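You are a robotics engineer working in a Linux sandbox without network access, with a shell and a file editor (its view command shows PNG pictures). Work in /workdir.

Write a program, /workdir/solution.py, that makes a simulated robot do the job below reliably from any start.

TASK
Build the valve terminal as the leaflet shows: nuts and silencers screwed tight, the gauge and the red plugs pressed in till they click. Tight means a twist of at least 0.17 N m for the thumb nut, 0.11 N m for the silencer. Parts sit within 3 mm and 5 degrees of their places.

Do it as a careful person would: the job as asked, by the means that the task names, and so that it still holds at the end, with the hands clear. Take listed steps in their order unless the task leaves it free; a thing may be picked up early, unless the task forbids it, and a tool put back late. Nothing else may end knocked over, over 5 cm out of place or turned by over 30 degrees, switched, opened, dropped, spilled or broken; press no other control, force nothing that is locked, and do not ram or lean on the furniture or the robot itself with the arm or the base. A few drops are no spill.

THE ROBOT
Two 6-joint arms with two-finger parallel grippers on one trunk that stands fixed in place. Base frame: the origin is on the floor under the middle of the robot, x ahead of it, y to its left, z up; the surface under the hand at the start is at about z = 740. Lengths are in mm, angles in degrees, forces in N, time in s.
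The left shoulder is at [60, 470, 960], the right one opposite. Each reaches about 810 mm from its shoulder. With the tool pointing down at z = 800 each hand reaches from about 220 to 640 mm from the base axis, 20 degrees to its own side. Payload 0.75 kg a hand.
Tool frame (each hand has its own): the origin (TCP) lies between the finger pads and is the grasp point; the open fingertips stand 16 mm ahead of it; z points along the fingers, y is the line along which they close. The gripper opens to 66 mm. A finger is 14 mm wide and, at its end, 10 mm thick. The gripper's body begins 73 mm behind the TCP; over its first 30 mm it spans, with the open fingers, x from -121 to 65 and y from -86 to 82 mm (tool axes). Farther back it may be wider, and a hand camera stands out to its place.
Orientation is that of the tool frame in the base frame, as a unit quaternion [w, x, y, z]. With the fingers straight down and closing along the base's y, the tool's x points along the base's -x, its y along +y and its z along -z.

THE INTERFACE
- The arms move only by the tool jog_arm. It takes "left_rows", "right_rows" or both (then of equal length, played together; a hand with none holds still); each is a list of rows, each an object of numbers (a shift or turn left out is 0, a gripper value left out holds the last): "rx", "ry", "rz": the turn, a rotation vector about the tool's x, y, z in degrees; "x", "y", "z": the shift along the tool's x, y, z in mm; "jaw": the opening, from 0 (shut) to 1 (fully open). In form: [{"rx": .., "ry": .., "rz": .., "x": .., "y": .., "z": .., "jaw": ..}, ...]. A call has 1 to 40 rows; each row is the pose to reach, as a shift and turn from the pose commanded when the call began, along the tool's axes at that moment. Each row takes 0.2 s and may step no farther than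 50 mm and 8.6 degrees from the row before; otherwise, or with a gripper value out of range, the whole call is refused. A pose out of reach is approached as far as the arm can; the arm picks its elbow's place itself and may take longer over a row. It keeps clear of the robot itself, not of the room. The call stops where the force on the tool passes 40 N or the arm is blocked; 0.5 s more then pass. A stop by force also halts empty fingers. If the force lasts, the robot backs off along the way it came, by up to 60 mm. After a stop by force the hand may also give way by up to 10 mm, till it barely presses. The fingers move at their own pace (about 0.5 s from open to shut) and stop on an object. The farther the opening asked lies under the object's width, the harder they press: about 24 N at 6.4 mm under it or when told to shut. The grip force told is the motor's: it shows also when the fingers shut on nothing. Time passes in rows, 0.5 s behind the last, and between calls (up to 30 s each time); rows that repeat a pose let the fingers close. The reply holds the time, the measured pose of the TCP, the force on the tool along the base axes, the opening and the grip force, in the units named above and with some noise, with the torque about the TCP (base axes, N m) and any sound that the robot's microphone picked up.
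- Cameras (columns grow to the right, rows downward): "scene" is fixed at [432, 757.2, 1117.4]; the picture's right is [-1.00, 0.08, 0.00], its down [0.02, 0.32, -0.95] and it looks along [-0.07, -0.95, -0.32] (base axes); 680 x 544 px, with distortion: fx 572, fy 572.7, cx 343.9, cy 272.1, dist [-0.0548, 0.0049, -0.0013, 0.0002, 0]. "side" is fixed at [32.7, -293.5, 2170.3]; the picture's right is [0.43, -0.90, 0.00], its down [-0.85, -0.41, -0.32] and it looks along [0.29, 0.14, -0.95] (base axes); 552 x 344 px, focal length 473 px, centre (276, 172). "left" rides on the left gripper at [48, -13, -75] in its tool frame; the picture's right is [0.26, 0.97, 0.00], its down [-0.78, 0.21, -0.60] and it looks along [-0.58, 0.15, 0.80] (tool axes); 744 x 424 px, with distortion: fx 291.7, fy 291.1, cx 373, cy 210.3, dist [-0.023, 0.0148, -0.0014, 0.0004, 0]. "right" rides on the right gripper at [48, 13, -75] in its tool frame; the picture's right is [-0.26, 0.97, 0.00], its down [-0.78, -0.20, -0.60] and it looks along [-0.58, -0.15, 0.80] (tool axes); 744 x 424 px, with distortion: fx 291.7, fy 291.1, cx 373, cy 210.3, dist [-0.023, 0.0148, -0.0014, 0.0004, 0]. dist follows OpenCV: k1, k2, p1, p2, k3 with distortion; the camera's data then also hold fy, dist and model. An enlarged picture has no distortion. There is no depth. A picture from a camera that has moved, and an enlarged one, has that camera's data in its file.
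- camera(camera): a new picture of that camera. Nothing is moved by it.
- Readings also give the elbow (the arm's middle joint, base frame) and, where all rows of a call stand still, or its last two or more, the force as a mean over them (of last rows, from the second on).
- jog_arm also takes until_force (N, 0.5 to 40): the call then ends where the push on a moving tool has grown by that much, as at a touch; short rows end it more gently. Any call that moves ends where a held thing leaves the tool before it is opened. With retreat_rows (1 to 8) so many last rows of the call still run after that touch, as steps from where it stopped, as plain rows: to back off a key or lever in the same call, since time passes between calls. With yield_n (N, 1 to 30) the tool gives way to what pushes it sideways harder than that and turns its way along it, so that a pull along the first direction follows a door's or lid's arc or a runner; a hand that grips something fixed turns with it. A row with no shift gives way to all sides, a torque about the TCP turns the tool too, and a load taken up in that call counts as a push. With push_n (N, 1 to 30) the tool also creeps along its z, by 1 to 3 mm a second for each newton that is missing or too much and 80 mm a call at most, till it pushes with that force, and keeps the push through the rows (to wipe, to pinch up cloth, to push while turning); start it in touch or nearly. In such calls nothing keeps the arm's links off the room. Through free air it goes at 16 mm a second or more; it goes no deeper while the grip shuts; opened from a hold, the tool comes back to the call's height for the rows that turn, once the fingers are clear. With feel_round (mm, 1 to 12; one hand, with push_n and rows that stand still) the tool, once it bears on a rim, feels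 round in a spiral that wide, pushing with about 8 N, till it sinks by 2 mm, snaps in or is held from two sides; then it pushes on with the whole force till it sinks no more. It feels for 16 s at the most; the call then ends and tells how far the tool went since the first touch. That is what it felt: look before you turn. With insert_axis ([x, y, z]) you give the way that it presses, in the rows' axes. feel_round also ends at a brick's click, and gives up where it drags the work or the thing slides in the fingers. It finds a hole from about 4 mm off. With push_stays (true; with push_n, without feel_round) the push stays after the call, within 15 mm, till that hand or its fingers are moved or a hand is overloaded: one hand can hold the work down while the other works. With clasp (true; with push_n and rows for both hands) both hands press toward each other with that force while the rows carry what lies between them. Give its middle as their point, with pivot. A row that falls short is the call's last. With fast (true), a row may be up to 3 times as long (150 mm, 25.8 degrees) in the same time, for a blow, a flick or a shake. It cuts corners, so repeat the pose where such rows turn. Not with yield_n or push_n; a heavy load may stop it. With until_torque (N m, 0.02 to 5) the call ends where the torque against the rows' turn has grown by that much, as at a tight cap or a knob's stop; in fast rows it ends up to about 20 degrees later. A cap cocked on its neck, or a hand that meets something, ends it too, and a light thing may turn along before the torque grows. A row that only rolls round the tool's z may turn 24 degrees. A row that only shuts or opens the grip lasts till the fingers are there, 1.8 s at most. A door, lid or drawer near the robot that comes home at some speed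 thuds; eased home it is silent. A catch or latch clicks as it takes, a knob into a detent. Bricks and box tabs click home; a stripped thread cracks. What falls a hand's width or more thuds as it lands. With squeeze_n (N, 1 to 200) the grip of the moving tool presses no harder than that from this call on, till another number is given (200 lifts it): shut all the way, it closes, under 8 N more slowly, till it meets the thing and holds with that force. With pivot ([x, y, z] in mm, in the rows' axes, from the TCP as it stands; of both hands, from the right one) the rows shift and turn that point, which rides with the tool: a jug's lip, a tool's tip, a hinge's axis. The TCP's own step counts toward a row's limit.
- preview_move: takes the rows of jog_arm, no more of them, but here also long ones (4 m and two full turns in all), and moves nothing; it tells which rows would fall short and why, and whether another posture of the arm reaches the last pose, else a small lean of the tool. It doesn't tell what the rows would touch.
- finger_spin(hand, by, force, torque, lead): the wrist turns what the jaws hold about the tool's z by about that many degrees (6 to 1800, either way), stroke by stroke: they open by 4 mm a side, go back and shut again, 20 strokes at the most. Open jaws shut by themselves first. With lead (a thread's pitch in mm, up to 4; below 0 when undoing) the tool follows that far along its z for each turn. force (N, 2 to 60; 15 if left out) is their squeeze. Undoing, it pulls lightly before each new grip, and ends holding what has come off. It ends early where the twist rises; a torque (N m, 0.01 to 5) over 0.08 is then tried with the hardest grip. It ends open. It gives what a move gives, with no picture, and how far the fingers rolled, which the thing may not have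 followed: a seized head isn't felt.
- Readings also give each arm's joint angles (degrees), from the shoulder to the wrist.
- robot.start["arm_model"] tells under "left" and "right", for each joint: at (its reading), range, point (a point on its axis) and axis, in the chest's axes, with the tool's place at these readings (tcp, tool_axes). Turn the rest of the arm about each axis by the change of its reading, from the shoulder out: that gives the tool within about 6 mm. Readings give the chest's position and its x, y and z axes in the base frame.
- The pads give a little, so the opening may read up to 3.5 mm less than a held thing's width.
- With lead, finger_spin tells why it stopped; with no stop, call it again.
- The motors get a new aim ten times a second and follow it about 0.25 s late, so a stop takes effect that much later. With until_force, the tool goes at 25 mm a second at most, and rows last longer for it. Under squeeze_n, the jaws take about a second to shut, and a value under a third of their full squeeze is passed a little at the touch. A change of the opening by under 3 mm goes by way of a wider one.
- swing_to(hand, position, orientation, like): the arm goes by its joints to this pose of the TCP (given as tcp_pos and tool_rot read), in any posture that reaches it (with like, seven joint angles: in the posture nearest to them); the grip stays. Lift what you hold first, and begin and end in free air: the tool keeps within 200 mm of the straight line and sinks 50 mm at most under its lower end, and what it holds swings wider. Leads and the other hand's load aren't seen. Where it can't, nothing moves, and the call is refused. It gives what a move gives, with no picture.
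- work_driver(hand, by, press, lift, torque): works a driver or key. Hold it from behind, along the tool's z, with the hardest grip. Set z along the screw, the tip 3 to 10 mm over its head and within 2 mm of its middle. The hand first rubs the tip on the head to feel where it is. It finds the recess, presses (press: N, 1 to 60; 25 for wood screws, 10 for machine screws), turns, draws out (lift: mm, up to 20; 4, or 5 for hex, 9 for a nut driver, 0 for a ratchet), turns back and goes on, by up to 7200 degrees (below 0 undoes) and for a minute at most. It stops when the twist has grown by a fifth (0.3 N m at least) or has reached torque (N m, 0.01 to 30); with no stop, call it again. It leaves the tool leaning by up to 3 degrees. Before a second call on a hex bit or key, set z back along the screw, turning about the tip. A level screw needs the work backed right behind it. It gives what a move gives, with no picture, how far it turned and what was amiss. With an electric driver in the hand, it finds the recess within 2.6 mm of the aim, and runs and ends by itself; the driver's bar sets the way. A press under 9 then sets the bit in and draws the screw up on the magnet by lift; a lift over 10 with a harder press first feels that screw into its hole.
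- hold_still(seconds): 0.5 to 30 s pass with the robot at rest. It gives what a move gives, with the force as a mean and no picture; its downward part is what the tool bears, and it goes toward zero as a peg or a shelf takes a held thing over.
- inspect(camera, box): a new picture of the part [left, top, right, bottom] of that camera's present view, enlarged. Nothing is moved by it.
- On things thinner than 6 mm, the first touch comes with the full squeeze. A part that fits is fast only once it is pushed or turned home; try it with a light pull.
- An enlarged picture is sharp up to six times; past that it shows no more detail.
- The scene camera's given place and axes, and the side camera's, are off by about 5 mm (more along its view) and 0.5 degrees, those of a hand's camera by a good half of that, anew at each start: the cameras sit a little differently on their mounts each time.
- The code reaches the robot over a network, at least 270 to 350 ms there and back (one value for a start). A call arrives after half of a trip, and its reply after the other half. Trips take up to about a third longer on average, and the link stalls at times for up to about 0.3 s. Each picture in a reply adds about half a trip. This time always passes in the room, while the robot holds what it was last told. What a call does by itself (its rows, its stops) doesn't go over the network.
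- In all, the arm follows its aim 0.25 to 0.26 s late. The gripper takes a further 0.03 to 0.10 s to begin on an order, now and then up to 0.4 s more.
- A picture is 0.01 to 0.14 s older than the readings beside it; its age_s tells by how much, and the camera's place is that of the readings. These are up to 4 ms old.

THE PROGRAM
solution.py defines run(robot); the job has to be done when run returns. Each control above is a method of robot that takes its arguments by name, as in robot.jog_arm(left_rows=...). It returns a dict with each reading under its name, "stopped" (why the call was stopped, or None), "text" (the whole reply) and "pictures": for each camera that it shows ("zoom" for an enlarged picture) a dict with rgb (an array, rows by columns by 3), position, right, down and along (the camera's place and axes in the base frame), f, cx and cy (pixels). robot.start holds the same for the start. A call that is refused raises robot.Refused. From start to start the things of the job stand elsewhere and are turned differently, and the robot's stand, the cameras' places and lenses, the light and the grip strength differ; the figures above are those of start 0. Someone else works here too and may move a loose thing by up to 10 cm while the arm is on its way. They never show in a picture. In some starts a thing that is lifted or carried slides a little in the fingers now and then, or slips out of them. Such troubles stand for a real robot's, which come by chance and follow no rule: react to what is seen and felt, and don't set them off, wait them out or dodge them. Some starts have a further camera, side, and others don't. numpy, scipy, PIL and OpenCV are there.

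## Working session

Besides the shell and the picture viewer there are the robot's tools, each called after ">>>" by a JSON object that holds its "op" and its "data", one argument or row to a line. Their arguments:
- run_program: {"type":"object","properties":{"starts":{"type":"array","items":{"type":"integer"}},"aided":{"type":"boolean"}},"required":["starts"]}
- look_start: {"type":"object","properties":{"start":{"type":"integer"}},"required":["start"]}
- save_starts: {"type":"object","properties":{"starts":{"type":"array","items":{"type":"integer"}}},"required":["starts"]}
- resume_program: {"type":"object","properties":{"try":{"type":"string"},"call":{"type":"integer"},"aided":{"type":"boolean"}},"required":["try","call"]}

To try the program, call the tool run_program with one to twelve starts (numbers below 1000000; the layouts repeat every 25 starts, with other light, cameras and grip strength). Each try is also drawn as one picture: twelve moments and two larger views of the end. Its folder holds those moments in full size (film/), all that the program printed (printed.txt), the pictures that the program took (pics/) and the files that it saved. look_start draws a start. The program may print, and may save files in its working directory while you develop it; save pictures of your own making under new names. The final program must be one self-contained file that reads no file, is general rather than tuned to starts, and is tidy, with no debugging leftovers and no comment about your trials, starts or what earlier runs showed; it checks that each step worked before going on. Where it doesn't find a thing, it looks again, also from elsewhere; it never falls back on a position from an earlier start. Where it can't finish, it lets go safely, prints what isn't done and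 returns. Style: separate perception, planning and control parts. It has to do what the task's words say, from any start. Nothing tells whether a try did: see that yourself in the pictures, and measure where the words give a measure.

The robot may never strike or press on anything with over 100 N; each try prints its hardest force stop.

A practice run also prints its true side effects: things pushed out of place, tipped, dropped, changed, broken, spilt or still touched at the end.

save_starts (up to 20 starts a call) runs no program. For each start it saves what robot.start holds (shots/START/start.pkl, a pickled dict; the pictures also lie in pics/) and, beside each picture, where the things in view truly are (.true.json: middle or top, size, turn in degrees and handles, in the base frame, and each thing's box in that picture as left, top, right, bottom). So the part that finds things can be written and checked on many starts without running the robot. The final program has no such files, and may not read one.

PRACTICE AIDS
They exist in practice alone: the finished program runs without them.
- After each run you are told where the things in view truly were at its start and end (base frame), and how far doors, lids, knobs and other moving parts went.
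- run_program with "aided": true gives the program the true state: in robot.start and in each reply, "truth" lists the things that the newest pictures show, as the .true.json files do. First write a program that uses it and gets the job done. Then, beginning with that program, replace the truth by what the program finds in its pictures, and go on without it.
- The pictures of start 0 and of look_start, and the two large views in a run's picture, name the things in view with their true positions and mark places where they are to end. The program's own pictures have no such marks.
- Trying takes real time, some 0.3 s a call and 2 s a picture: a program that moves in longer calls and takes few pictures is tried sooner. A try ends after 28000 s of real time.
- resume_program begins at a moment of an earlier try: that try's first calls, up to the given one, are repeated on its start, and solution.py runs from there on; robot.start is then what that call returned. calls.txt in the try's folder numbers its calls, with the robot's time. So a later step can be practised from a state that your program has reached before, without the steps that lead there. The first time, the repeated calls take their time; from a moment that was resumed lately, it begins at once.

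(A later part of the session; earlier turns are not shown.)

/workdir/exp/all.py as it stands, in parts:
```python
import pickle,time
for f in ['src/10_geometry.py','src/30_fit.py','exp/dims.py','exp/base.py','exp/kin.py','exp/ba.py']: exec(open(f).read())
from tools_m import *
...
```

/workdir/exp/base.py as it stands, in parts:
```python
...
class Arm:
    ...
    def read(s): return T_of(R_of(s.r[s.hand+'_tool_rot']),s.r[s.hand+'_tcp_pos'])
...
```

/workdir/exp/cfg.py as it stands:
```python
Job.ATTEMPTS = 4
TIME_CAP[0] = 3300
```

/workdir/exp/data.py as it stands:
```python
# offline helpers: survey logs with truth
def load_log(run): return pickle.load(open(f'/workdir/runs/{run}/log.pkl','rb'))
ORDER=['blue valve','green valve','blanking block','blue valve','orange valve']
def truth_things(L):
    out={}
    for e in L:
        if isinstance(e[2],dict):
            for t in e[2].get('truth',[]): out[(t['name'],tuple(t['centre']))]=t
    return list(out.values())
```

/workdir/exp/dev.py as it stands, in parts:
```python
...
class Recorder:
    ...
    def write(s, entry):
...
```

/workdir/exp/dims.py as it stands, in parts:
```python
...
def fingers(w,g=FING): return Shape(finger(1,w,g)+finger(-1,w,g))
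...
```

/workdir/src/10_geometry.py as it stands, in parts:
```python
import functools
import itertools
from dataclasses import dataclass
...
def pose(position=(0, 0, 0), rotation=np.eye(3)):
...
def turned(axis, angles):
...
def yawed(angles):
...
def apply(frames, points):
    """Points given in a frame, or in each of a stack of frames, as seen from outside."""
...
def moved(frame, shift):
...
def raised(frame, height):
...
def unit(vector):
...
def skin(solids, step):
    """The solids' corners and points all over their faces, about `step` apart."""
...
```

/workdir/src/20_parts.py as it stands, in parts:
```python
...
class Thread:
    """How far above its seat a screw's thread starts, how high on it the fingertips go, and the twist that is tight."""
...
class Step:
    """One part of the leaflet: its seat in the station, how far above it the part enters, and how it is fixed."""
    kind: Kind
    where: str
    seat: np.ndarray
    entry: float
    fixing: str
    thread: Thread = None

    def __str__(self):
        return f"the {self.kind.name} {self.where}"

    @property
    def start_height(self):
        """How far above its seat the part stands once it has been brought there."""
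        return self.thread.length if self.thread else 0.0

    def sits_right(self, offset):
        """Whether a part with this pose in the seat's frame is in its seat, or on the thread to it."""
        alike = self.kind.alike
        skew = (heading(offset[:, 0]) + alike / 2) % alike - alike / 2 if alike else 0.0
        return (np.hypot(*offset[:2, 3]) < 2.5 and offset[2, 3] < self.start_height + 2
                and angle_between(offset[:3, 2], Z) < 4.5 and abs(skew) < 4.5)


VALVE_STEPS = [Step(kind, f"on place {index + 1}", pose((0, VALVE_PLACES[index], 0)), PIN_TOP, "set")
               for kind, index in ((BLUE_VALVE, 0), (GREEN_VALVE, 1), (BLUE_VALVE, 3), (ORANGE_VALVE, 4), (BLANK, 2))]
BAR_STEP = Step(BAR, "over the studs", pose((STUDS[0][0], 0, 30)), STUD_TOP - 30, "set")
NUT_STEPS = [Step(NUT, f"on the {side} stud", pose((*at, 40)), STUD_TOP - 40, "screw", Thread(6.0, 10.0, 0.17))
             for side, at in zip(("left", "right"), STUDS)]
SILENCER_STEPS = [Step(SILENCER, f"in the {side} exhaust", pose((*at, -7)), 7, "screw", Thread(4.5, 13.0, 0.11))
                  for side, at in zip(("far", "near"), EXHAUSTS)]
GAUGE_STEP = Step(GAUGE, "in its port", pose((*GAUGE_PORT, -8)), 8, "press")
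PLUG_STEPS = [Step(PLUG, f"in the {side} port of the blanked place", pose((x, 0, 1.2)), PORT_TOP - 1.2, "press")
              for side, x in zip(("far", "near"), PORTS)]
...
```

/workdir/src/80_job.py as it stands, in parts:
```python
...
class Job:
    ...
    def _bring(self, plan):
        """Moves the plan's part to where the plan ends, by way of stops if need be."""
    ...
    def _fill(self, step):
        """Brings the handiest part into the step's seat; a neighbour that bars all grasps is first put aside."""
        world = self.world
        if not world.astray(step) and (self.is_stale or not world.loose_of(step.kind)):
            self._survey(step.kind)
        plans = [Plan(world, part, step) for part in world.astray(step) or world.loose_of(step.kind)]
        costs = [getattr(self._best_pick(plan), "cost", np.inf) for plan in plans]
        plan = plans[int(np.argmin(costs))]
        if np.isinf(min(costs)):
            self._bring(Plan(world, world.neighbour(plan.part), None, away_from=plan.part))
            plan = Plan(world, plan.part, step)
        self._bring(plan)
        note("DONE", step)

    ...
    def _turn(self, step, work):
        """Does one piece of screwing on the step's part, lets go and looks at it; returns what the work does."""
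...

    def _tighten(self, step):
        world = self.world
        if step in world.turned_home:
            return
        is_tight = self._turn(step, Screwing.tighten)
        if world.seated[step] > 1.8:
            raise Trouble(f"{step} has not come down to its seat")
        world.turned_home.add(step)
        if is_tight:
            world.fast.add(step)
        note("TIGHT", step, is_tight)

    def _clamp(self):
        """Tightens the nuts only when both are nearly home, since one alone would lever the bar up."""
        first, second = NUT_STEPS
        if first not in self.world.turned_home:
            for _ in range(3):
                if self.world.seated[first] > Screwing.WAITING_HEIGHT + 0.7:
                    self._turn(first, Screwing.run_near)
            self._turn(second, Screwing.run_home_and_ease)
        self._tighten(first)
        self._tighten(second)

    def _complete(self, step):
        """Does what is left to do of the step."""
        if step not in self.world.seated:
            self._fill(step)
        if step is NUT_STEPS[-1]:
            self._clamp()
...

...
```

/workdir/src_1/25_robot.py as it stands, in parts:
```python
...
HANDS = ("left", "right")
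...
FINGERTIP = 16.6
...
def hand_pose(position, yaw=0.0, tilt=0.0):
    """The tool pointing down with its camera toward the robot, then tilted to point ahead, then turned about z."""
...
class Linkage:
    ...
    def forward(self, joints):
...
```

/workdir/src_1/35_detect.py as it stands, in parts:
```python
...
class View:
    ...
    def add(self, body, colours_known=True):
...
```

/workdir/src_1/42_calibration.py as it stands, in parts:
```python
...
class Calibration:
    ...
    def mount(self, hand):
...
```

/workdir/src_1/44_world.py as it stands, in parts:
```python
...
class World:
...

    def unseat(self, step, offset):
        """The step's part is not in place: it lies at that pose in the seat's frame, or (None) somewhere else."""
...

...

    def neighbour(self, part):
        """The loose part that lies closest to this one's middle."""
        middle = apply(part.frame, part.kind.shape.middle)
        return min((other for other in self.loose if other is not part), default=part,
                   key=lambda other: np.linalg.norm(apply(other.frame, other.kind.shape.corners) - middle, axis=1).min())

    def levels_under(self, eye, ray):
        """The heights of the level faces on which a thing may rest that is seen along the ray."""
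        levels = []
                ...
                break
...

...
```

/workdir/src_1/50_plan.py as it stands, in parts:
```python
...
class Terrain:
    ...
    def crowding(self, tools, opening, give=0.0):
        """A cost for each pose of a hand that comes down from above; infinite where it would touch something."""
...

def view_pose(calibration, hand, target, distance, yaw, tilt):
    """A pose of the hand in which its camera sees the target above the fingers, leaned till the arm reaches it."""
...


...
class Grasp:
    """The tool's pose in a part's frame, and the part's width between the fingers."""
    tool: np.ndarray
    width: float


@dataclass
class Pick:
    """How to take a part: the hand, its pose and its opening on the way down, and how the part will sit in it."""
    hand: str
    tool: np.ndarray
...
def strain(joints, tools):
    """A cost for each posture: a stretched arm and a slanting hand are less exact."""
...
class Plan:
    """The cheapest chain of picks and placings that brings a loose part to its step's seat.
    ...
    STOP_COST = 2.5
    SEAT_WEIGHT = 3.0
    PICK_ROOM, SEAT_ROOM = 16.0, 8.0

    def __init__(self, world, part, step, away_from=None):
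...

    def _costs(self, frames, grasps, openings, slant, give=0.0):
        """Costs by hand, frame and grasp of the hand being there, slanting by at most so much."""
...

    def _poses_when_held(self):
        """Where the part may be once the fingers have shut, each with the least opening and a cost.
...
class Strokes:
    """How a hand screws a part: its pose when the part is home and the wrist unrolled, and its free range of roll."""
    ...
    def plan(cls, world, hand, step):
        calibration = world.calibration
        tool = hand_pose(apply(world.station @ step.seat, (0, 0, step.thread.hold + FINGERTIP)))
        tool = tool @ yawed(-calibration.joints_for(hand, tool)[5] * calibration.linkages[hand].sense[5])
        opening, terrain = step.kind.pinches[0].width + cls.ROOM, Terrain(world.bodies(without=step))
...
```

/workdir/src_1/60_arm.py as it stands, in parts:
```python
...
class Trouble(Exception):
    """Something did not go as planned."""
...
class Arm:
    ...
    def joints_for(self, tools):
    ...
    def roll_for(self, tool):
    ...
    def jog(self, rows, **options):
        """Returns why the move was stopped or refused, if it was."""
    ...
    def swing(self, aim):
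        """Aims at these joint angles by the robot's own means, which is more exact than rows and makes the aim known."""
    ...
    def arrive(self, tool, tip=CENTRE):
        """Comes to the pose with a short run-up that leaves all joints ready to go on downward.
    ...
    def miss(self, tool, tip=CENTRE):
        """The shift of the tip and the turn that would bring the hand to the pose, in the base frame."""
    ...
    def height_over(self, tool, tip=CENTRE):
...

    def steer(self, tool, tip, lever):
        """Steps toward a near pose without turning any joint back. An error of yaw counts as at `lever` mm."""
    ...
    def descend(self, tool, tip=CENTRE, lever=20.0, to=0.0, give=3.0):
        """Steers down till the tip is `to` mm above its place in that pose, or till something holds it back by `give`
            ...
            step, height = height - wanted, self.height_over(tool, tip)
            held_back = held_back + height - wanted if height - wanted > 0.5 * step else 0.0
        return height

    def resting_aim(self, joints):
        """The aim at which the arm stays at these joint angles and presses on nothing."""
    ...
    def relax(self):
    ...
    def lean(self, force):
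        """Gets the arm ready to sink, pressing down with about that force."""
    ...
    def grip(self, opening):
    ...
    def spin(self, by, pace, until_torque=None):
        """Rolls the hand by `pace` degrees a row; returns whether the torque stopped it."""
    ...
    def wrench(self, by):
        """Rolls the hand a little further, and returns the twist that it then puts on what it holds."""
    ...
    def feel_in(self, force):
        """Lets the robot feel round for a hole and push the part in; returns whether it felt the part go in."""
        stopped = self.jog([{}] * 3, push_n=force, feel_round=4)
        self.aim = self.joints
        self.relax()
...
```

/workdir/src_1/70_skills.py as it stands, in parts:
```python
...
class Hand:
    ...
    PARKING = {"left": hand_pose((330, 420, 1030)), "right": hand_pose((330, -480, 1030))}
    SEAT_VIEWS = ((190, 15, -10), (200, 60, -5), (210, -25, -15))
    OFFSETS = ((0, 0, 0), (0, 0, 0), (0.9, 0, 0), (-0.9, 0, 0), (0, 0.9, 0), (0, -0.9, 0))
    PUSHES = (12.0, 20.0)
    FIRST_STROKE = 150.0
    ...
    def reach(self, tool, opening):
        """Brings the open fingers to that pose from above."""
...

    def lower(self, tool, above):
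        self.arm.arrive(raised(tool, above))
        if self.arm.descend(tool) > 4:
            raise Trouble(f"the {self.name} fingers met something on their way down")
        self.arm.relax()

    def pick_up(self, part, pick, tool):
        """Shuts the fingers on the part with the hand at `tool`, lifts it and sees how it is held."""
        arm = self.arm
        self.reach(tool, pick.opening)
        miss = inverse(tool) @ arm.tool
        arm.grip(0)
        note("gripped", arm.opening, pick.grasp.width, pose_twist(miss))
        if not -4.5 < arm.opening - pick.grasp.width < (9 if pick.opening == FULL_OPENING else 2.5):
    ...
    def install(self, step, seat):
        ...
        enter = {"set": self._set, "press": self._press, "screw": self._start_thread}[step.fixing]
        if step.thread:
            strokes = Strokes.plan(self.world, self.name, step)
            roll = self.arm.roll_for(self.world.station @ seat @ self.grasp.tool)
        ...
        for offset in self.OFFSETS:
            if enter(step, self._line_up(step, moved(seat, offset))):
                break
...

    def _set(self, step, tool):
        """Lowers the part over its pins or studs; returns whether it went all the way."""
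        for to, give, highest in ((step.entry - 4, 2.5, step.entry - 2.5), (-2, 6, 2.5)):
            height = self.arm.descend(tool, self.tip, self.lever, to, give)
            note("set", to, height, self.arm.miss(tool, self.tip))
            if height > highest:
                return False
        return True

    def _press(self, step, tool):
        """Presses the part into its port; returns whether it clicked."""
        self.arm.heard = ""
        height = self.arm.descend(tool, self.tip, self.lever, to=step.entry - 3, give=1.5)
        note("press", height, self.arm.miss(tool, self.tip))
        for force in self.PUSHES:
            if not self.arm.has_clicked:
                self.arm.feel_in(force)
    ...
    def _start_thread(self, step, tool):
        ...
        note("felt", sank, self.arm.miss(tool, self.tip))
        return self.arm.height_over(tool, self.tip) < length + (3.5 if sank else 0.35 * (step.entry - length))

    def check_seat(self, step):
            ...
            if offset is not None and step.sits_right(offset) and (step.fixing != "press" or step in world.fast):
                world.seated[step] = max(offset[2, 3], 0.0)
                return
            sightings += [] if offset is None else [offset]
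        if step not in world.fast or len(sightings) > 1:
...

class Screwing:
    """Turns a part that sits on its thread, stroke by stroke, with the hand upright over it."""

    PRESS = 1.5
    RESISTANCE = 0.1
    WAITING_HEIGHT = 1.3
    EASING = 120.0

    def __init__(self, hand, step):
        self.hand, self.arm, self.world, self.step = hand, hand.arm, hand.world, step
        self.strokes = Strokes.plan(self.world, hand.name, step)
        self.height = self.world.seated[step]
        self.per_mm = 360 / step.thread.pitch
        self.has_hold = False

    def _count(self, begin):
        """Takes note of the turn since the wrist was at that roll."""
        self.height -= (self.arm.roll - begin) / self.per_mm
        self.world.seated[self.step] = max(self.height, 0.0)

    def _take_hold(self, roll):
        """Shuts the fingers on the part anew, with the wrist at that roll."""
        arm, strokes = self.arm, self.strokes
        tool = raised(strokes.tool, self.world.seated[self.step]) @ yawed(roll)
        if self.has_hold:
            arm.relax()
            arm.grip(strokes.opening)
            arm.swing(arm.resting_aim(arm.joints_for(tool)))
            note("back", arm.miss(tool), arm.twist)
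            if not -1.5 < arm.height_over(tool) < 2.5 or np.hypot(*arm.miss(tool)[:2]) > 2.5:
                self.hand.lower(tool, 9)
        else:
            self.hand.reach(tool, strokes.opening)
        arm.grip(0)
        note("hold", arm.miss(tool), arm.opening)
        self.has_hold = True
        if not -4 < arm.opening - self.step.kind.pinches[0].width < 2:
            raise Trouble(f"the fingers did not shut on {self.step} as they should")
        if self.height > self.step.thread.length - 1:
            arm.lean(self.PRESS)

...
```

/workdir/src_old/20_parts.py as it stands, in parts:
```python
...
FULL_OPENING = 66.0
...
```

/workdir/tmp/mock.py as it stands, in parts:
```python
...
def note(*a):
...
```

```bash
cd /workdir && python3 - <<'E'
def sub(path,pairs):
    s=open(path).read()
    for a,b in pairs:
        assert s.count(a)==1,(path,a,s.count(a))
        s=s.replace(a,b)
    open(path,'w').write(s)
def between(path,a,b):
    s=open(path).read(); i=s.index(a); return s[i:s.index(b,i)] if b else s[i:]

sub('src/20_parts.py',[
('''    """One part of the leaflet: its seat in the station, how far above it the part enters, and how it is fixed."""''',
 '''    """One part of the leaflet: its seat in the station, how far above it the part enters, how it is fixed,
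    and by how much the hand that brings it may slant."""'''),
('''    fixing: str
    thread''','''    fixing: str
    slant: float
    thread'''),
('offset[2, 3] < self.start_height + 2\n','offset[2, 3] < self.start_height + 2.5\n'),
('PIN_TOP, "set")','PIN_TOP, "set", 31)'),
('STUD_TOP - 30, "set")','STUD_TOP - 30, "set", 31)'),
('"screw", Thread(6.0, 10.0, 0.17))','"screw", 16, Thread(6.0, 10.0, 0.17))'),
('"screw", Thread(4.5, 13.0, 0.11))','"screw", 2, Thread(4.1, 13.0, 0.11))'),
('8, "press")','8, "press", 2)'),
('PORT_TOP - 1.2, "press")','PORT_TOP - 1.2, "press", 2)'),
])
sub('src/44_world.py',[
(between('src/44_world.py','    def neighbour(','    def levels_under'),
'''    def neighbour(self, part):
        """The loose part that lies closest to this one's middle, if any lies near enough to be in a hand's way."""
        middle = apply(part.frame, part.kind.shape.middle)
        gaps = {other: np.linalg.norm(apply(other.frame, skin(other.kind.shape.solids, 12)) - middle, axis=1).min()
                for other in self.loose if other is not part}
        return min((other for other in gaps if gaps[other] < 75), key=gaps.get, default=None)

'''),
])
sub('src/50_plan.py',[
(between('src/50_plan.py','def view_pose(','\n\n# ====='),
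'''def within_reach(calibration, hand, tool, pivot, leans, elbow):
    """The pose, leaned about the pivot toward the shoulder by the first of these angles that bends the elbow so far."""
    sideways = unit(np.cross(pivot - calibration.linkages[hand].shoulder, Z))
    tools = pose(pivot) @ turned(sideways, leans) @ moved(tool, -pivot)
    return next((tool for tool in tools if calibration.joints_for(hand, tool)[2] > elbow), tools[-1])


def view_pose(calibration, hand, target, distance, yaw, tilt):
    """A pose of the hand in which its camera sees the target above the fingers."""
    tool = hand_pose((0, 0, 0), yaw if hand == "right" else -yaw, tilt)
    tool = moved(tool, target - apply(tool @ calibration.mount(hand), distance * unit(np.array([0, -0.4, 1]))))
    return within_reach(calibration, hand, tool, target, np.arange(0, 45, 5), 35)
'''),
(between('src/50_plan.py','    def _costs(self','    def _poses_when_held'),
'''    def _costs(self, frames, grasps, openings, slant, give=0.0, approach=0.0):
        """Costs by hand, frame and grasp of the hand coming there from `approach` above, slanting by at most so much."""
        costs = np.full((len(HANDS), len(frames), len(grasps)), np.inf)
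        upright = frames[:, 2, :3] @ grasps[:, :3, 2].T < -np.cos(np.radians(slant))
        level = np.abs(frames[:, 2, :3] @ grasps[:, :3, 1].T) < 0.13 + 0.1 * give
        for opening in np.unique(openings):
            frame, grasp = np.nonzero(upright & level & (openings == opening))
            tools = frames[frame] @ grasps[grasp]
            strains = np.max([[strain(self.calibration.joints_for(hand, raised(tools, height)), tools) for hand in HANDS]
                              for height in {0.0, approach}], axis=0)
            reached = np.isfinite(strains).any(0)
            strains[:, reached] += self.terrain.crowding(tools[reached], min(opening, FULL_OPENING), give)
            costs[:, frame, grasp] = strains
        return costs

    def _place_costs(self, grasps, widths, give=0.0):
        stops, step = self._costs(self.places[self.seats:], grasps, widths + self.PICK_ROOM, 58, give), self.step
        if step is None:
            return stops
        seats = self._costs(self.places[:self.seats], grasps, widths + self.SEAT_ROOM, step.slant + 2 * give, give,
                            step.entry + 25)
        if step.thread:
            seats += self.SLANTED_SCREW_COST * np.array([not Grasp(tool, 0).is_upright for tool in grasps])
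        return np.concatenate([seats * self.SEAT_WEIGHT, stops], axis=1)

'''),
('''    tool: np.ndarray
    width: float

''','''    tool: np.ndarray
    width: float

    @property
    def is_upright(self):
        return self.tool[2, 2] < -np.cos(np.radians(5))

'''),
('''    SEAT_WEIGHT = 3.0
''','''    SEAT_WEIGHT = 3.0
    SLANTED_SCREW_COST = 0.9
'''),
('''        tool = hand_pose(apply(world.station @ step.seat, (0, 0, step.thread.hold + FINGERTIP)))
''','''        tips = apply(world.station @ step.seat, (0, 0, step.thread.hold))
        tool = within_reach(calibration, hand, hand_pose(tips + FINGERTIP * Z), tips + 4 * Z, np.arange(6), 47)
'''),
])
sub('src/60_arm.py',[
('''            held_back = held_back + height - wanted if height - wanted > 0.5 * step else 0.0
''','''            held_back = np.clip(held_back + height - wanted, -4, np.inf if height - wanted > 0.5 * step else 0)
'''),
('''        stopped = self.jog([{}] * 3, push_n=force, feel_round=4)
''','''        downward = -self.linkage.forward(self.joints)[2, :3]
        stopped = self.jog([{}] * 3, push_n=force, feel_round=4, insert_axis=downward.tolist())
'''),
('''    def steer(self''','''    def aside_of(self, tool, tip=CENTRE):
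        return np.hypot(*self.miss(tool, tip)[:2])

    def steer(self'''),
])
P='src/70_skills.py'
sub(P,[
('''    SEAT_VIEWS = ((190, 15, -10), (200, 60, -5), (210, -25, -15))
    OFFSETS = ((0, 0, 0), (0, 0, 0), (0.9, 0, 0), (-0.9, 0, 0), (0, 0.9, 0), (0, -0.9, 0))
''','''    SEAT_VIEWS = ((200, 45, 22), (200, 10, 15), (210, 80, 10))
    OFFSETS = ((0, 0), (0, 0), (0.9, 0), (-0.9, 0), (0, 0.9), (0, -0.9))
    BAR_OFFSETS = ((0, 0), (0, 0), (0, 2), (0, -2), (0, 4), (0, -4), (0.9, 1), (-0.9, -1), (-0.9, 3), (0.9, -3))
'''),
(between(P,'    def lower(self','    def pick_up'),
'''    def lower(self, tool, above):
        """Lowers the open fingers to the pose from so far above it, and once more if they come to rest amiss."""
        arm = self.arm
        for _ in range(3):
            arm.arrive(raised(tool, above))
            if arm.descend(tool, give=6) > 4:
                raise Trouble(f"the {self.name} fingers met something on their way down")
            arm.relax()
            note("lowered", arm.miss(tool))
            if abs(arm.height_over(tool)) < 2.5 and arm.aside_of(tool) < 3:
                return

'''),
(between(P,'        if step.thread:\n            strokes = Strokes.plan','            if enter('),
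'''        can_turn = step.thread is not None and self.grasp.is_upright
        if can_turn:
            strokes = Strokes.plan(self.world, self.name, step)
            roll = self.arm.roll_for(self.world.station @ seat @ self.grasp.tool)
            seat = seat @ yawed(roll - max(min(roll, strokes.last - self.FIRST_STROKE), strokes.first))
        for offset in self.BAR_OFFSETS if step is BAR_STEP else self.OFFSETS:
'''),
('moved(seat, offset)','moved(seat, (*offset, 0))'),
('''        if step.thread:
            angle = min(''','''        if can_turn:
            angle = min('''),
(between(P,'    def _set(self','    def _press'),
'''    def _set(self, step, tool):
        """Lowers the part onto its pins or studs and lets them guide it home; returns whether it went all the way."""
        arm = self.arm
        height = arm.descend(tool, self.tip, self.lever, to=step.entry - 4, give=3)
        note("set", height, arm.miss(tool, self.tip))
        if height > step.entry - 2.5:
            return False
        tool = moved(tool, -arm.miss(tool, self.tip)[:3] * [1, 1, 0])
        for give in (4, 12):
            height = arm.descend(tool, self.tip, self.lever, to=-2, give=give)
            note("set on", height, arm.miss(tool, self.tip))
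            if height < 2.5:
                return True
        return False

'''),
('''        return self.arm.height_over(tool, self.tip) < length + (3.5 if sank else 0.35 * (step.entry - length))
''','''        highest = length + (3.5 if sank else 0.4 * (step.entry - length))
        return self.arm.height_over(tool, self.tip) < highest and self.arm.aside_of(tool, self.tip) < 5
'''),
('''                world.seated[step] = max(offset[2, 3], 0.0)
                return
''','''                world.see_height(step, offset[2, 3])
                return
'''),
(between(P,'class Screwing:',None),
'''class Screwing:
    """Turns a part that sits on its thread, stroke by stroke, and counts the turns to know its height."""

    PRESS = 1.5
    RESISTANCE = 0.1
    SNUG, TO_SPARE = 0.12, 0.05
    WAITING_HEIGHT, EASED_HEIGHT = 0.7, 0.33

    def __init__(self, hand, step):
        self.hand, self.arm, self.world, self.step = hand, hand.arm, hand.world, step
        self.strokes = Strokes.plan(self.world, hand.name, step)
        self.height = self.world.seated[step]
        self.per_mm = 360 / step.thread.pitch
        self.has_hold = False

    @contextlib.contextmanager
    def _counting(self):
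        begin = self.arm.roll
        try:
            yield
        finally:
            self.height -= (self.arm.roll - begin) / self.per_mm
            self.world.seated[self.step] = max(self.height, 0.0)

    def _take_hold(self, roll):
        """Shuts the fingers on the part anew, with the wrist at that roll."""
        arm, strokes = self.arm, self.strokes
        tool = raised(strokes.tool, self.world.seated[self.step]) @ yawed(roll)
        if self.has_hold:
            arm.relax()
            arm.grip(strokes.opening)
            arm.swing(arm.resting_aim(arm.joints_for(tool)))
            note("back", arm.miss(tool), arm.twist)
            if not -1.5 < arm.height_over(tool) < 2.5 or arm.aside_of(tool) > 2.5:
                self.hand.lower(tool, 9)
        else:
            self.hand.reach(tool, strokes.opening)
        arm.grip(0)
        note("hold", arm.miss(tool), arm.opening)
        self.has_hold = True
        if not -4 < arm.opening - self.step.kind.pinches[0].width < 2:
            raise Trouble(f"the fingers did not shut on {self.step} as they should")
        if self.height > self.step.thread.length - 1:
            arm.lean(self.PRESS)

    def _make_room(self, angle):
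        """Takes a new hold unless the present one can be turned onward by that angle."""
        if not self.has_hold or self.strokes.last - self.arm.roll < angle:
            self._take_hold(self.strokes.first)

    def _turn_down(self, to):
        """Turns the part down to that height, slowly near its seat; returns whether it resisted before."""
        while (self.height - to) * self.per_mm > 10:
            self._make_room(20)
            free = (self.height - 0.5) * self.per_mm
            most, pace = (free, 22) if free > 30 else (225, 6)
            angle = min(most, (self.height - to) * self.per_mm, self.strokes.last - self.arm.roll)
            with self._counting():
                resisted = self.arm.spin(angle, pace, self.RESISTANCE)
            note("spin", angle, pace, resisted, self.height, self.arm.twist, self.arm.miss(raised(self.strokes.tool, self.height))[:3], self.arm.opening)
            if resisted:
                return True
        return False

    def _wrench(self, twist):
        """Turns on in small steps till the part has twice held that twist; returns the twists that it held."""
        self._make_room(42)
        twists = np.zeros(0)
        with self._counting():
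            while len(twists) < 7 and np.sum(twists > twist) < 2:
                twists = np.r_[twists, self.arm.wrench(6)]
        note("wrench", twists, self.arm.friction, self.height, self.arm.miss(raised(self.strokes.tool, self.height))[:3], self.arm.opening, self.arm.heard)
        self.arm.relax()
        return twists

    def _drive(self, to, twist, to_spare=0.0):
        """Turns the part down to that height or till it holds that twist; returns whether it held it."""
        slips = 0
        while slips < 3 and self._turn_down(to):
            twists = self._wrench(twist + to_spare)
            if np.sum(twists > twist + to_spare / (1 + slips)) >= 2:
                return True
            slips += np.median(twists) > 0.5 * twist
        return False

    def _ease(self, to):
        """Turns the part back up to that height."""
        while (angle := (to - self.height) * self.per_mm) > 10:
            if not self.has_hold or self.arm.roll - self.strokes.first < 20:
                self._take_hold(min(self.strokes.first + angle + 5, self.strokes.last))
            with self._counting():
                self.arm.spin(max(-angle, self.strokes.first - self.arm.roll), 12)
            note("eased", self.height)

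    def tighten(self):
        """Turns the part home; returns whether it then held the twist that counts as tight."""
        is_tight = self._drive(-2.0, self.step.thread.twist, self.TO_SPARE)
        self.world.seated[self.step] = 0.0
        return is_tight

    def run_near(self):
        """Turns the part down till it stands a little above its seat."""
        self._drive(self.WAITING_HEIGHT, self.SNUG)

    def run_home_and_ease(self):
        """Turns the part home and a little way back."""
        self._drive(-2.0, self.SNUG)
        self._ease(self.height + self.EASED_HEIGHT + np.clip(-self.height, 0, 0.3))

    def loosen(self):
        self._ease(self.height + self.step.thread.pitch)
'''),
])
sub('src/44_world.py',[
('''    def unseat(self''','''    def see_height(self, step, height):
        """A picture is less exact than a count of turns, so it overrules only one that is clearly wrong."""
        if step.thread and abs(height - self.seated[step]) > 2.5:
            self.seated[step] = float(np.clip(height - 0.5, 0, step.start_height))

    def unseat(self'''),
])
sub('src/10_geometry.py',[('import functools\n','import contextlib\nimport functools\n')])
P='src/80_job.py'
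sub(P,[
('''        if np.isinf(min(costs)):
            self._bring(Plan(world, world.neighbour(plan.part), None''','''        if np.isinf(min(costs)) and world.neighbour(plan.part):
            self._bring(Plan(world, world.neighbour(plan.part), None'''),
(between(P,'    def _tighten(self','    def _complete'),
'''    def _tighten(self, step):
        world = self.world
        if step in world.turned_home:
            return
        is_tight = self._turn(step, Screwing.tighten)
        if world.seated[step] > 0:
            if step is NUT_STEPS[-1]:
                world.turned_home.discard(NUT_STEPS[0])
                world.fast.discard(NUT_STEPS[0])
                self._turn(NUT_STEPS[0], Screwing.loosen)
            raise Trouble(f"{step} has not come down to its seat")
        world.turned_home.add(step)
        if is_tight:
            world.fast.add(step)
        note("TIGHT", step, is_tight)

    def _clamp(self):
        """Tightens the nuts only when both are nearly home, since one alone would lever the bar up."""
        first, second = NUT_STEPS
        if first not in self.world.turned_home:
            for _ in range(3):
                if self.world.seated[first] > Screwing.WAITING_HEIGHT + 0.5:
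                    self._turn(first, Screwing.run_near)
            self._turn(second, Screwing.run_home_and_ease)
        self._tighten(first)
        self._tighten(second)

'''),
])
E
cat tmp/mock.py; cat tmp/plan.py; cat tmp/planall.sh
```

```text
import sys,glob
argv=sys.argv; __name__='x'
exec(open('tmp/plan.py').read().replace("src/[1-5]*.py","src/[1-8]*.py"))
K,PF=int(argv[1]),float(argv[2]); rng=np.random.default_rng(K)
TW=world(K); ST0=TW.station
class Mock:
    Refused=ValueError
    def __init__(s):
        s.start=S; s.L=TW.calibration.linkages; s.t=0
        s.q={h:np.delete(S[h+'_joint angles'],2) for h in HANDS}; s.aim={h:s.q[h].copy() for h in HANDS}
        s.w={h:66. for h in HANDS}; s.held={h:None for h in HANDS}; s.shut={h:False for h in HANDS}; s.fixed={}; s.tq=0; s.heard=None
    def tool(s,h): return s.L[h].forward(s.q[h])
    def seat_of(s,p):
        for st in STEPS:
            if st.kind is p.kind and np.hypot(*(inverse(ST0@st.seat)@p.frame)[:2,3])<2.5: return st
    def go(s,h,aim):
        s.aim[h]=aim; a=Arm.__new__(Arm); a.linkage=s.L[h]
        q=np.clip(s.q[h],aim+a._lag(1,aim),aim+a._lag(-1,aim))+rng.normal(0,.02,6); old=s.q[h]; s.q[h]=q; s.tq=0.06
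        if s.held[h]:
            p,g=s.held[h]; fr=s.tool(h)@g; st=s.seat_of(p)
            if p in s.fixed:
                s.fixed[p]-=(q[5]-old[5])*s.L[h].sense[5]/360
                if s.fixed[p]<0: s.fixed[p]=0; s.tq=0.33
                p.frame=raised(ST0@st.seat,s.fixed[p]); return
            floor=(ST0@st.seat)[2,3]+st.start_height if st else 740; low=apply(fr,p.kind.shape.corners)[:,2].min()
            if low<floor:
                s.q[h]=s.L[h].backward(raised(s.tool(h),floor-low),q); fr=s.tool(h)@g
                if st and st.thread: s.fixed[p]=st.thread.length
            p.frame=fr
    def reply(s,stopped=None):
        r={'stopped':stopped,'time':s.t,'text':'','heard':s.heard}; s.heard=None
        for h in HANDS:
            T=s.tool(h); r.update({h+'_tcp_pos':T[:3,3],h+'_tool_rot':quaternion(T[:3,:3]),h+'_joint angles':np.insert(s.q[h],2,0),h+'_gripper_width':s.w[h],h+'_finger_force':24*s.shut[h],h+'_wrist_torque':[0,0,s.tq]})
        return r
    def swing_to(s,hand,position,orientation,like):
        aim=np.delete(like,2); s.t+=1.2+np.abs(aim-s.aim[hand]).max()/60; s.go(hand,aim); return s.reply()
    def drop(s,h):
        p=s.held[h][0]; s.held[h]=None; st=s.seat_of(p)
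        if p in s.fixed: return
        if st and p.frame[2,3]<(ST0@st.seat)[2,3]+st.entry: 
            p.frame=raised(ST0@st.seat,st.start_height)
            if st.thread: s.fixed[p]=st.thread.length
        elif apply(p.frame,p.kind.shape.corners)[:,2].min()>743: p.frame=pose((rng.uniform(300,520),rng.uniform(150,230),740))
    def jog_arm(s,until_torque=None,push_n=None,feel_round=None,**kw):
        (key,rows),=kw.items(); h=key[:-5]; assert 1<=len(rows)<=40,len(rows); T=s.L[h].forward(s.aim[h]); last=np.zeros(6); s.t+=.85
        if feel_round:
            s.t+=6; p=s.held[h][0]; st=s.seat_of(p)
            if st:
                s.go(h,s.L[h].backward(raised(T,-20),s.aim[h])); s.aim[h]=s.q[h]
                if st.fixing=='press': s.heard='snap'
            return s.reply('it sank' if st else None)
        for row in rows:
            tw=np.array([row.get(k,0) for k in ('x','y','z','rx','ry','rz')]); s.t+=.2
            pure=not tw[:5].any()
            if pure: assert abs(tw[5]-last[5])<=24
            else:
                d=pose_twist(inverse(twist_pose(last))@twist_pose(tw)); assert np.linalg.norm(d[:3])<=50 and np.linalg.norm(d[3:])<=8.6,d
            last=tw; s.go(h,s.L[h].backward(T@twist_pose(tw),s.aim[h]))
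            if 'jaw' in row:
                s.shut[h]=row['jaw']==0
                if row['jaw']>0:
                    s.w[h]=66*row['jaw']
                    if s.held[h]: s.drop(h)
                else:
                    s.w[h]=0
                    for p in TW.loose:
                        g=inverse(s.tool(h))@p.frame; c=apply(g,p.kind.shape.corners)
                        if np.linalg.norm(apply(g,p.kind.shape.middle))<32:
                            s.w[h]=min((pi.width for pi in p.kind.pinches),key=lambda w:abs(w-np.ptp(c[:,1])))-.8; s.held[h]=(p,g); break
            if until_torque and s.tq>.2: s.aim[h]=s.q[h]; return s.reply('the torque grew by the amount asked')
        if s.held[h] and s.held[h][0] not in s.fixed and rng.random()<PF/3:
            s.drop(h); s.w[h]=0; s.aim[h]=s.q[h]; return s.reply('the held thing left the tool')
        return s.reply()
R=Mock()
def near(kind,frame,tol=12):
    if rng.random()<PF: return None
    ps=[p for p in TW.loose if p.kind is kind and np.linalg.norm(apply(p.frame,kind.shape.middle)-apply(frame,kind.shape.middle))<tol]
    if not ps: return None
    f=ps[0].frame
    if kind.alike!=360:
        f=max((f@yawed(y) for y in range(0,360,kind.alike or 1)),key=lambda x:x[:3,0]@frame[:3,0])
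    return f
def shoot(s,focus=None,margin=0): R.t+=1.2; s.pictures=[]
def station(s,held=()):
    s.calibration.AHEAD=ST0; s.calibration.sightings.append((s.hand,)); return ST0
Eye.shoot=shoot; Eye.view=shoot; Eye.station=station
Eye._fit_part=lambda s,kind,guess,*a: near(kind,guess)
def stock(s,views):
    s.leaflet=TW.leaflet; s.loose=[Part(p.kind,p.frame) for p in TW.loose if R.seat_of(p) not in s.seated]
World.take_stock=stock
_n=note
def note(*a):
    CLOCK[1]=R.t; _n(*a)
    if a[0] in argv[3].split(','): print(NOTES[-1],end='',flush=True)
job(R); print(R.t,R.fixed.values())
import glob,sys
exec(''.join(open(f).read() for f in sorted(glob.glob('src/[1-5]*.py')))+open('exp/dev.py').read()+open('exp/data.py').read())
NAMES={'clamp bar':BAR,'thumb nut':NUT,'silencer':SILENCER,'blanking plug':PLUG,'pressure gauge':GAUGE}
LAY=pickle.load(open('tmp/lay.pkl','rb')); S=pickle.load(open('shots/0/start.pkl','rb'))
ST=pickle.load(open('tmp/stations.pkl','rb'))
def world(k):
    C=Calibration(S); C.AHEAD=pose([*ST[k][0][:2,3],776]); W=World(C); W.leaflet=ST[k][1]
    for i,t in enumerate(LAY[k][:13]):
        kind=[BLUE_VALVE,GREEN_VALVE,BLANK,BLUE_VALVE,ORANGE_VALVE][i] if i<5 else NAMES[t['name']]
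        W.loose.append(Part(kind,pose([*t['centre'][:2],round(t['foot_top_z'][0])+(3 if t['tilt']>45 and kind is PLUG else 0) if t['tilt']<45 or kind is PLUG else 740])@yawed(t['yaw']+90)@kind.rests()[int(t['tilt']>45)]))
    return W
def desc(W,h,T):
    q=W.calibration.linkages[h].backward(T); return '%s%d/e%d'%(h[0].upper(),angle_between(T[:3,2],-Z),q[2])
if __name__=='__main__':
  print(len(FINGER_POINTS),len(HOUSING_POINTS))
  for k in map(int,sys.argv[1:]):
    W=world(k); out=[]; t0=time.time(); now={h:hand_pose((0,0,0)) for h in HANDS}
    for step in STEPS:
        parts=[p for p in W.loose if p.kind is step.kind]; part=parts[0]; s=''
        for n in range(5):
            P=Plan(W,part,step); pk=P.pick(now)
            if pk is None: s+=' NONE'; break
            sk=pose_twist(inverse(part.frame)@pk.tool@inverse(pk.grasp.tool)); rk=np.linalg.norm(sk[:2]); sk=sk[5]
            if n==0: s+='%.0f'%pk.cost
            s+=' '+desc(W,pk.hand,pk.tool)+('~%d'%round(sk) if abs(sk)>1 else '')+('r' if rk>3 else '')
            fr,seat=P.place(pk.hand,pk.grasp); s+='>'+desc(W,pk.hand,fr@pk.grasp.tool)[1:]
            if seat: break
            part.frame=fr
        if step.thread:
            h=min(HANDS,key=lambda h:np.linalg.norm(W.calibration.linkages[h].shoulder-(W.station@step.seat)[:3,3])); W.loose.remove(part); st=Strokes.plan(W,h,step); W.loose.append(part)
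            if st.last-st.first<320: out.append('win%s %d..%d'%(step.where.split()[2],st.first,st.last))
        W.loose.remove(part); W.seated[step]=0
        if not s.split(' ')[0].isdigit() or int(s.split(' ')[0])>7: out.append(step.kind.name.split()[0][:3]+' '+s)
    print(k,'%.0fs'%(time.time()-t0),' | '.join(out),flush=True)
cd /workdir; export OMP_NUM_THREADS=1 OPENBLAS_NUM_THREADS=1
./py tmp/plan.py 0 1 2 3 4 5 6 7 8 9 10 11 > tmp/d1.txt 2>&1 & ./py tmp/plan.py 12 13 14 15 16 17 18 19 20 21 22 23 24 > tmp/d2.txt 2>&1; wait; cat tmp/d1.txt tmp/d2.txt | sed 's/\/e/\//g'
```

```bash
cd /workdir && sed -i 's/Eye._fit_part=lambda s,kind,guess,\*a: near(kind,guess)/Eye._fit_part=lambda s,kind,tries,*a,**k: near(kind,tries[0][0])/; s/feel_round=None,\*\*kw/feel_round=None,insert_axis=None,**kw/' tmp/mock.py && sed -i "s/if not s.split(' ')\[0\].isdigit() or int(s.split(' ')\[0\])>7:/if not s.split(' ')[0].isdigit() or int(s.split(' ')[0])>7 or step is NUT_STEPS[0]:/" tmp/plan.py && time bash tmp/planall.sh
```

```text
Still running in the background as job /tmp/bash_jobs.1000/6c6dae013759 (pid 3041).
```

```bash
cat /tmp/bash_jobs.1000/6c6dae013759/std*; cd /workdir; (timeout 500 ./py tmp/mock.py 13 0 "DONE,TROUBLE,TIGHT,wrench,eased" > tmp/m1.txt 2>&1 & timeout 500 ./py tmp/mock.py 4 0.04 "TROUBLE,TIGHT" > tmp/m2.txt 2>&1; wait); cut -c1-170 tmp/m1.txt tmp/m2.txt
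```

```text
real	13m12.891s
user	19m52.735s
sys	0m42.231s
391 175
0 41s thu 3 R0/44>0/53 | winfar -126..-27
1 69s gre 10 R22/47r>22/100 R15/114>15/62 | bla 13 R45/50~-30>45/84 R15/116>15/70 | cla 17 L37/51~40>37/78 L22/107>22/58 | thu 4 L15/52>15/80 | winfar -126..-24
2 67s bla 8 L29/39>29/64 | cla 21 L45/44~30r>45/73 L22/107>22/58 | thu 7 R29/55>29/44 L0/101>0/59 | winfar -126..-27
3 64s thu 6 R29/94>29/48 L0/101>0/59 | winfar -126..-27
4 44s cla 11 L45/53>45/75 L15/106>15/61 | thu 0 L0/61>0/72 | winfar -123..-21
5 49s thu 2 R0/146>0/54 | winfar -129..-27
6 59s ora 10 R15/36~30>15/115 R0/102>0/71 | cla 14 R37/42~-20>37/82 R7/121>7/64 | thu 6 R29/70>29/49 L0/101>0/59 | winfar -126..-24
7 62s thu 1 L0/78>0/59 | winfar -126..-24
8 60s cla 8 L22/51>22/53 | thu 3 R15/69>15/74 | winfar -126..-27 | sil 9 R0/101>0/100 R45/85>44/56 R0/99>0/121
9 48s thu 2 R0/75>0/52 | winfar -126..-27
10 74s cla 12 R30/41r>30/67 R7/108>7/65 | thu 5 R29/91>29/49 L0/102>0/60 | winfar -126..-27 | red 13 R7/119>7/107 R37/73>52/87 R0/101>0/66
11 68s ora 10 L45/51>45/85 R29/40>29/94 | cla 15 R30/43~-40>30/72 R7/106>7/65 | thu 6 R29/95>29/49 L0/102>0/60 | thu 8 R37/121>37/70 R0/101>0/81 | winfar -123..-24
391 175
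12 55s cla 14 L37/45r>37/73 R22/54>22/90 | thu 4 R15/92>15/63 | winfar -129..-30 | gau 8 R0/91>0/98 R37/80>52/80 R0/99>0/109
13 86s cla 13 R37/46~-20r>37/67 R0/99>0/71 | thu 4 R15/67>15/63 | winfar -132..-30 | red 11 R7/56>7/79 R45/63>44/69 R0/91>0/85
14 52s gre 11 L45/46>45/96 L14/72>14/55 | ora 14 R45/41~10r>45/83 R0/102>0/70 | cla 8 R22/42r>22/79 | thu 2 L0/42>0/59 | winfar -126..-27
15 58s cla 15 L37/47~30>37/67 L15/109>15/61 | thu 5 L29/52>29/76 L0/99>0/72 | winfar -123..-21
16 64s ora 13 L37/46~-10r>37/89 R37/52>37/76 R0/100>0/71 | thu 6 R29/101>29/49 L0/101>0/59 | winfar -126..-24 | sil 9 R7/66>7/98 R45/75>44/69 R0/100>0/103
17 57s bla 8 L15/54>15/114 L22/77>22/54 | cla 16 R37/43~-30r>37/81 R7/114>7/64 | thu 4 L15/44>15/80 | winfar -126..-24
18 51s thu 2 R0/70>0/52 | winfar -126..-27
19 75s blu 8 L22/53>22/95 L29/73>29/54 | cla 12 R22/43~-40>22/79 | thu 6 R29/100>29/49 L0/101>0/59 | winfar -126..-27
20 65s cla 15 R30/38~-20>30/85 | thu 6 R29/102>29/49 L0/101>0/59 | winfar -126..-27
21 59s thu 3 R0/53>0/52 | winfar -126..-27
22 72s thu 2 R0/78>0/52 | winfar -126..-27
23 49s ora 8 L15/42>15/117 R29/40>29/94 | cla 23 L52/48~40>52/74 L22/102>22/58 | thu 6 R29/65>29/49 L0/101>0/59 | winfar -126..-27
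24 50s thu 4 R15/64>15/74 | winfar -126..-27
[0 180] DONE the blue valve on place 1
[0 306] DONE the green valve on place 2
[0 437] DONE the blue valve on place 4
[0 564] DONE the orange valve on place 5
[0 736] DONE the blanking block on place 3
Trouble with the clamp bar over the studs: the clamp bar does not show in the fingers.
[0 775] TROUBLE the clamp bar over the studs the clamp bar does not show in the fingers
[0 922] DONE the clamp bar over the studs
[0 983] DONE the thumb nut on the left stud
[0 1099] DONE the thumb nut on the right stud
[0 1349] wrench [0.27 0.27] 0.06 -0.04 [ 0.88 -0.23  0.02] 23.6 
[0 1353] eased 0.19
[0 1360] eased 0.33
[0 1407] wrench [0.27 0.27] 0.06 -0.04 [-0.85 -0.37 -0.57] 23.6 
[0 1420] TIGHT the thumb nut on the left stud True
[0 1456] wrench [0.27 0.27] 0.06 -0.08 [-1.49 -0.36 -0.69] 23.6 
[0 1468] TIGHT the thumb nut on the right stud True
[0 1541] DONE the silencer in the far exhaust
[0 1691] wrench [0.27 0.27] 0.06 -0.05 [-0.46 -0.16 -2.04] 18.8 
[0 1703] TIGHT the silencer in the far exhaust True
[0 1826] DONE the silencer in the near exhaust
[0 1920] wrench [0.27 0.27] 0.06 -0.04 [-1.1  -0.19 -1.77] 18.8 
[0 1933] TIGHT the silencer in the near exhaust True
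[0 1995] DONE the gauge in its port
[0 2064] DONE the red plug in the far port of the blanked place
[0 2225] DONE the red plug in the near port of the blanked place
The valve terminal is built.
2240.204405874536 dict_values([np.float64(8.558130347881369e-05), 0, 0, np.float64(4.7974730964344614e-05)])
Trouble with the clamp bar over the studs: the left arm did not get where it should (the held thing left the tool).
[0 649] TROUBLE the clamp bar over the studs the left arm did not get where it should (the held thing left the tool)
[0 1233] TIGHT the thumb nut on the left stud True
[0 1281] TIGHT the thumb nut on the right stud True
Trouble with the silencer in the far exhaust: the silencer is not where it was.
[0 1285] TROUBLE the silencer in the far exhaust the silencer is not where it was
[0 1582] TIGHT the silencer in the far exhaust True
Trouble with the silencer in the near exhaust: the silencer is not where it was.
[0 1589] TROUBLE the silencer in the near exhaust the silencer is not where it was
[0 1818] TIGHT the silencer in the near exhaust True
Trouble with the red plug in the far port of the blanked place: the red plug is not where it was.
[0 1888] TROUBLE the red plug in the far port of the blanked place the red plug is not where it was
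The valve terminal is built.
2085.0757462698107 dict_values([0, np.float64(1.3994588405363828e-05), np.float64(0.00018886477994243872), np.float64(5.7077949114633006e-05)])
```

```bash
cd /workdir && printf 'TIME_CAP[0] = 3500\n' > exp/cfg.py && ./mk exp/cfg.py && rm -rf src_2 && cp -r src src_2 && rm -f runs/025_*/log.pkl.bak; df -h /workdir | tail -1
```

```text
/dev/vda        252G  4.9G   77G   6% /
```

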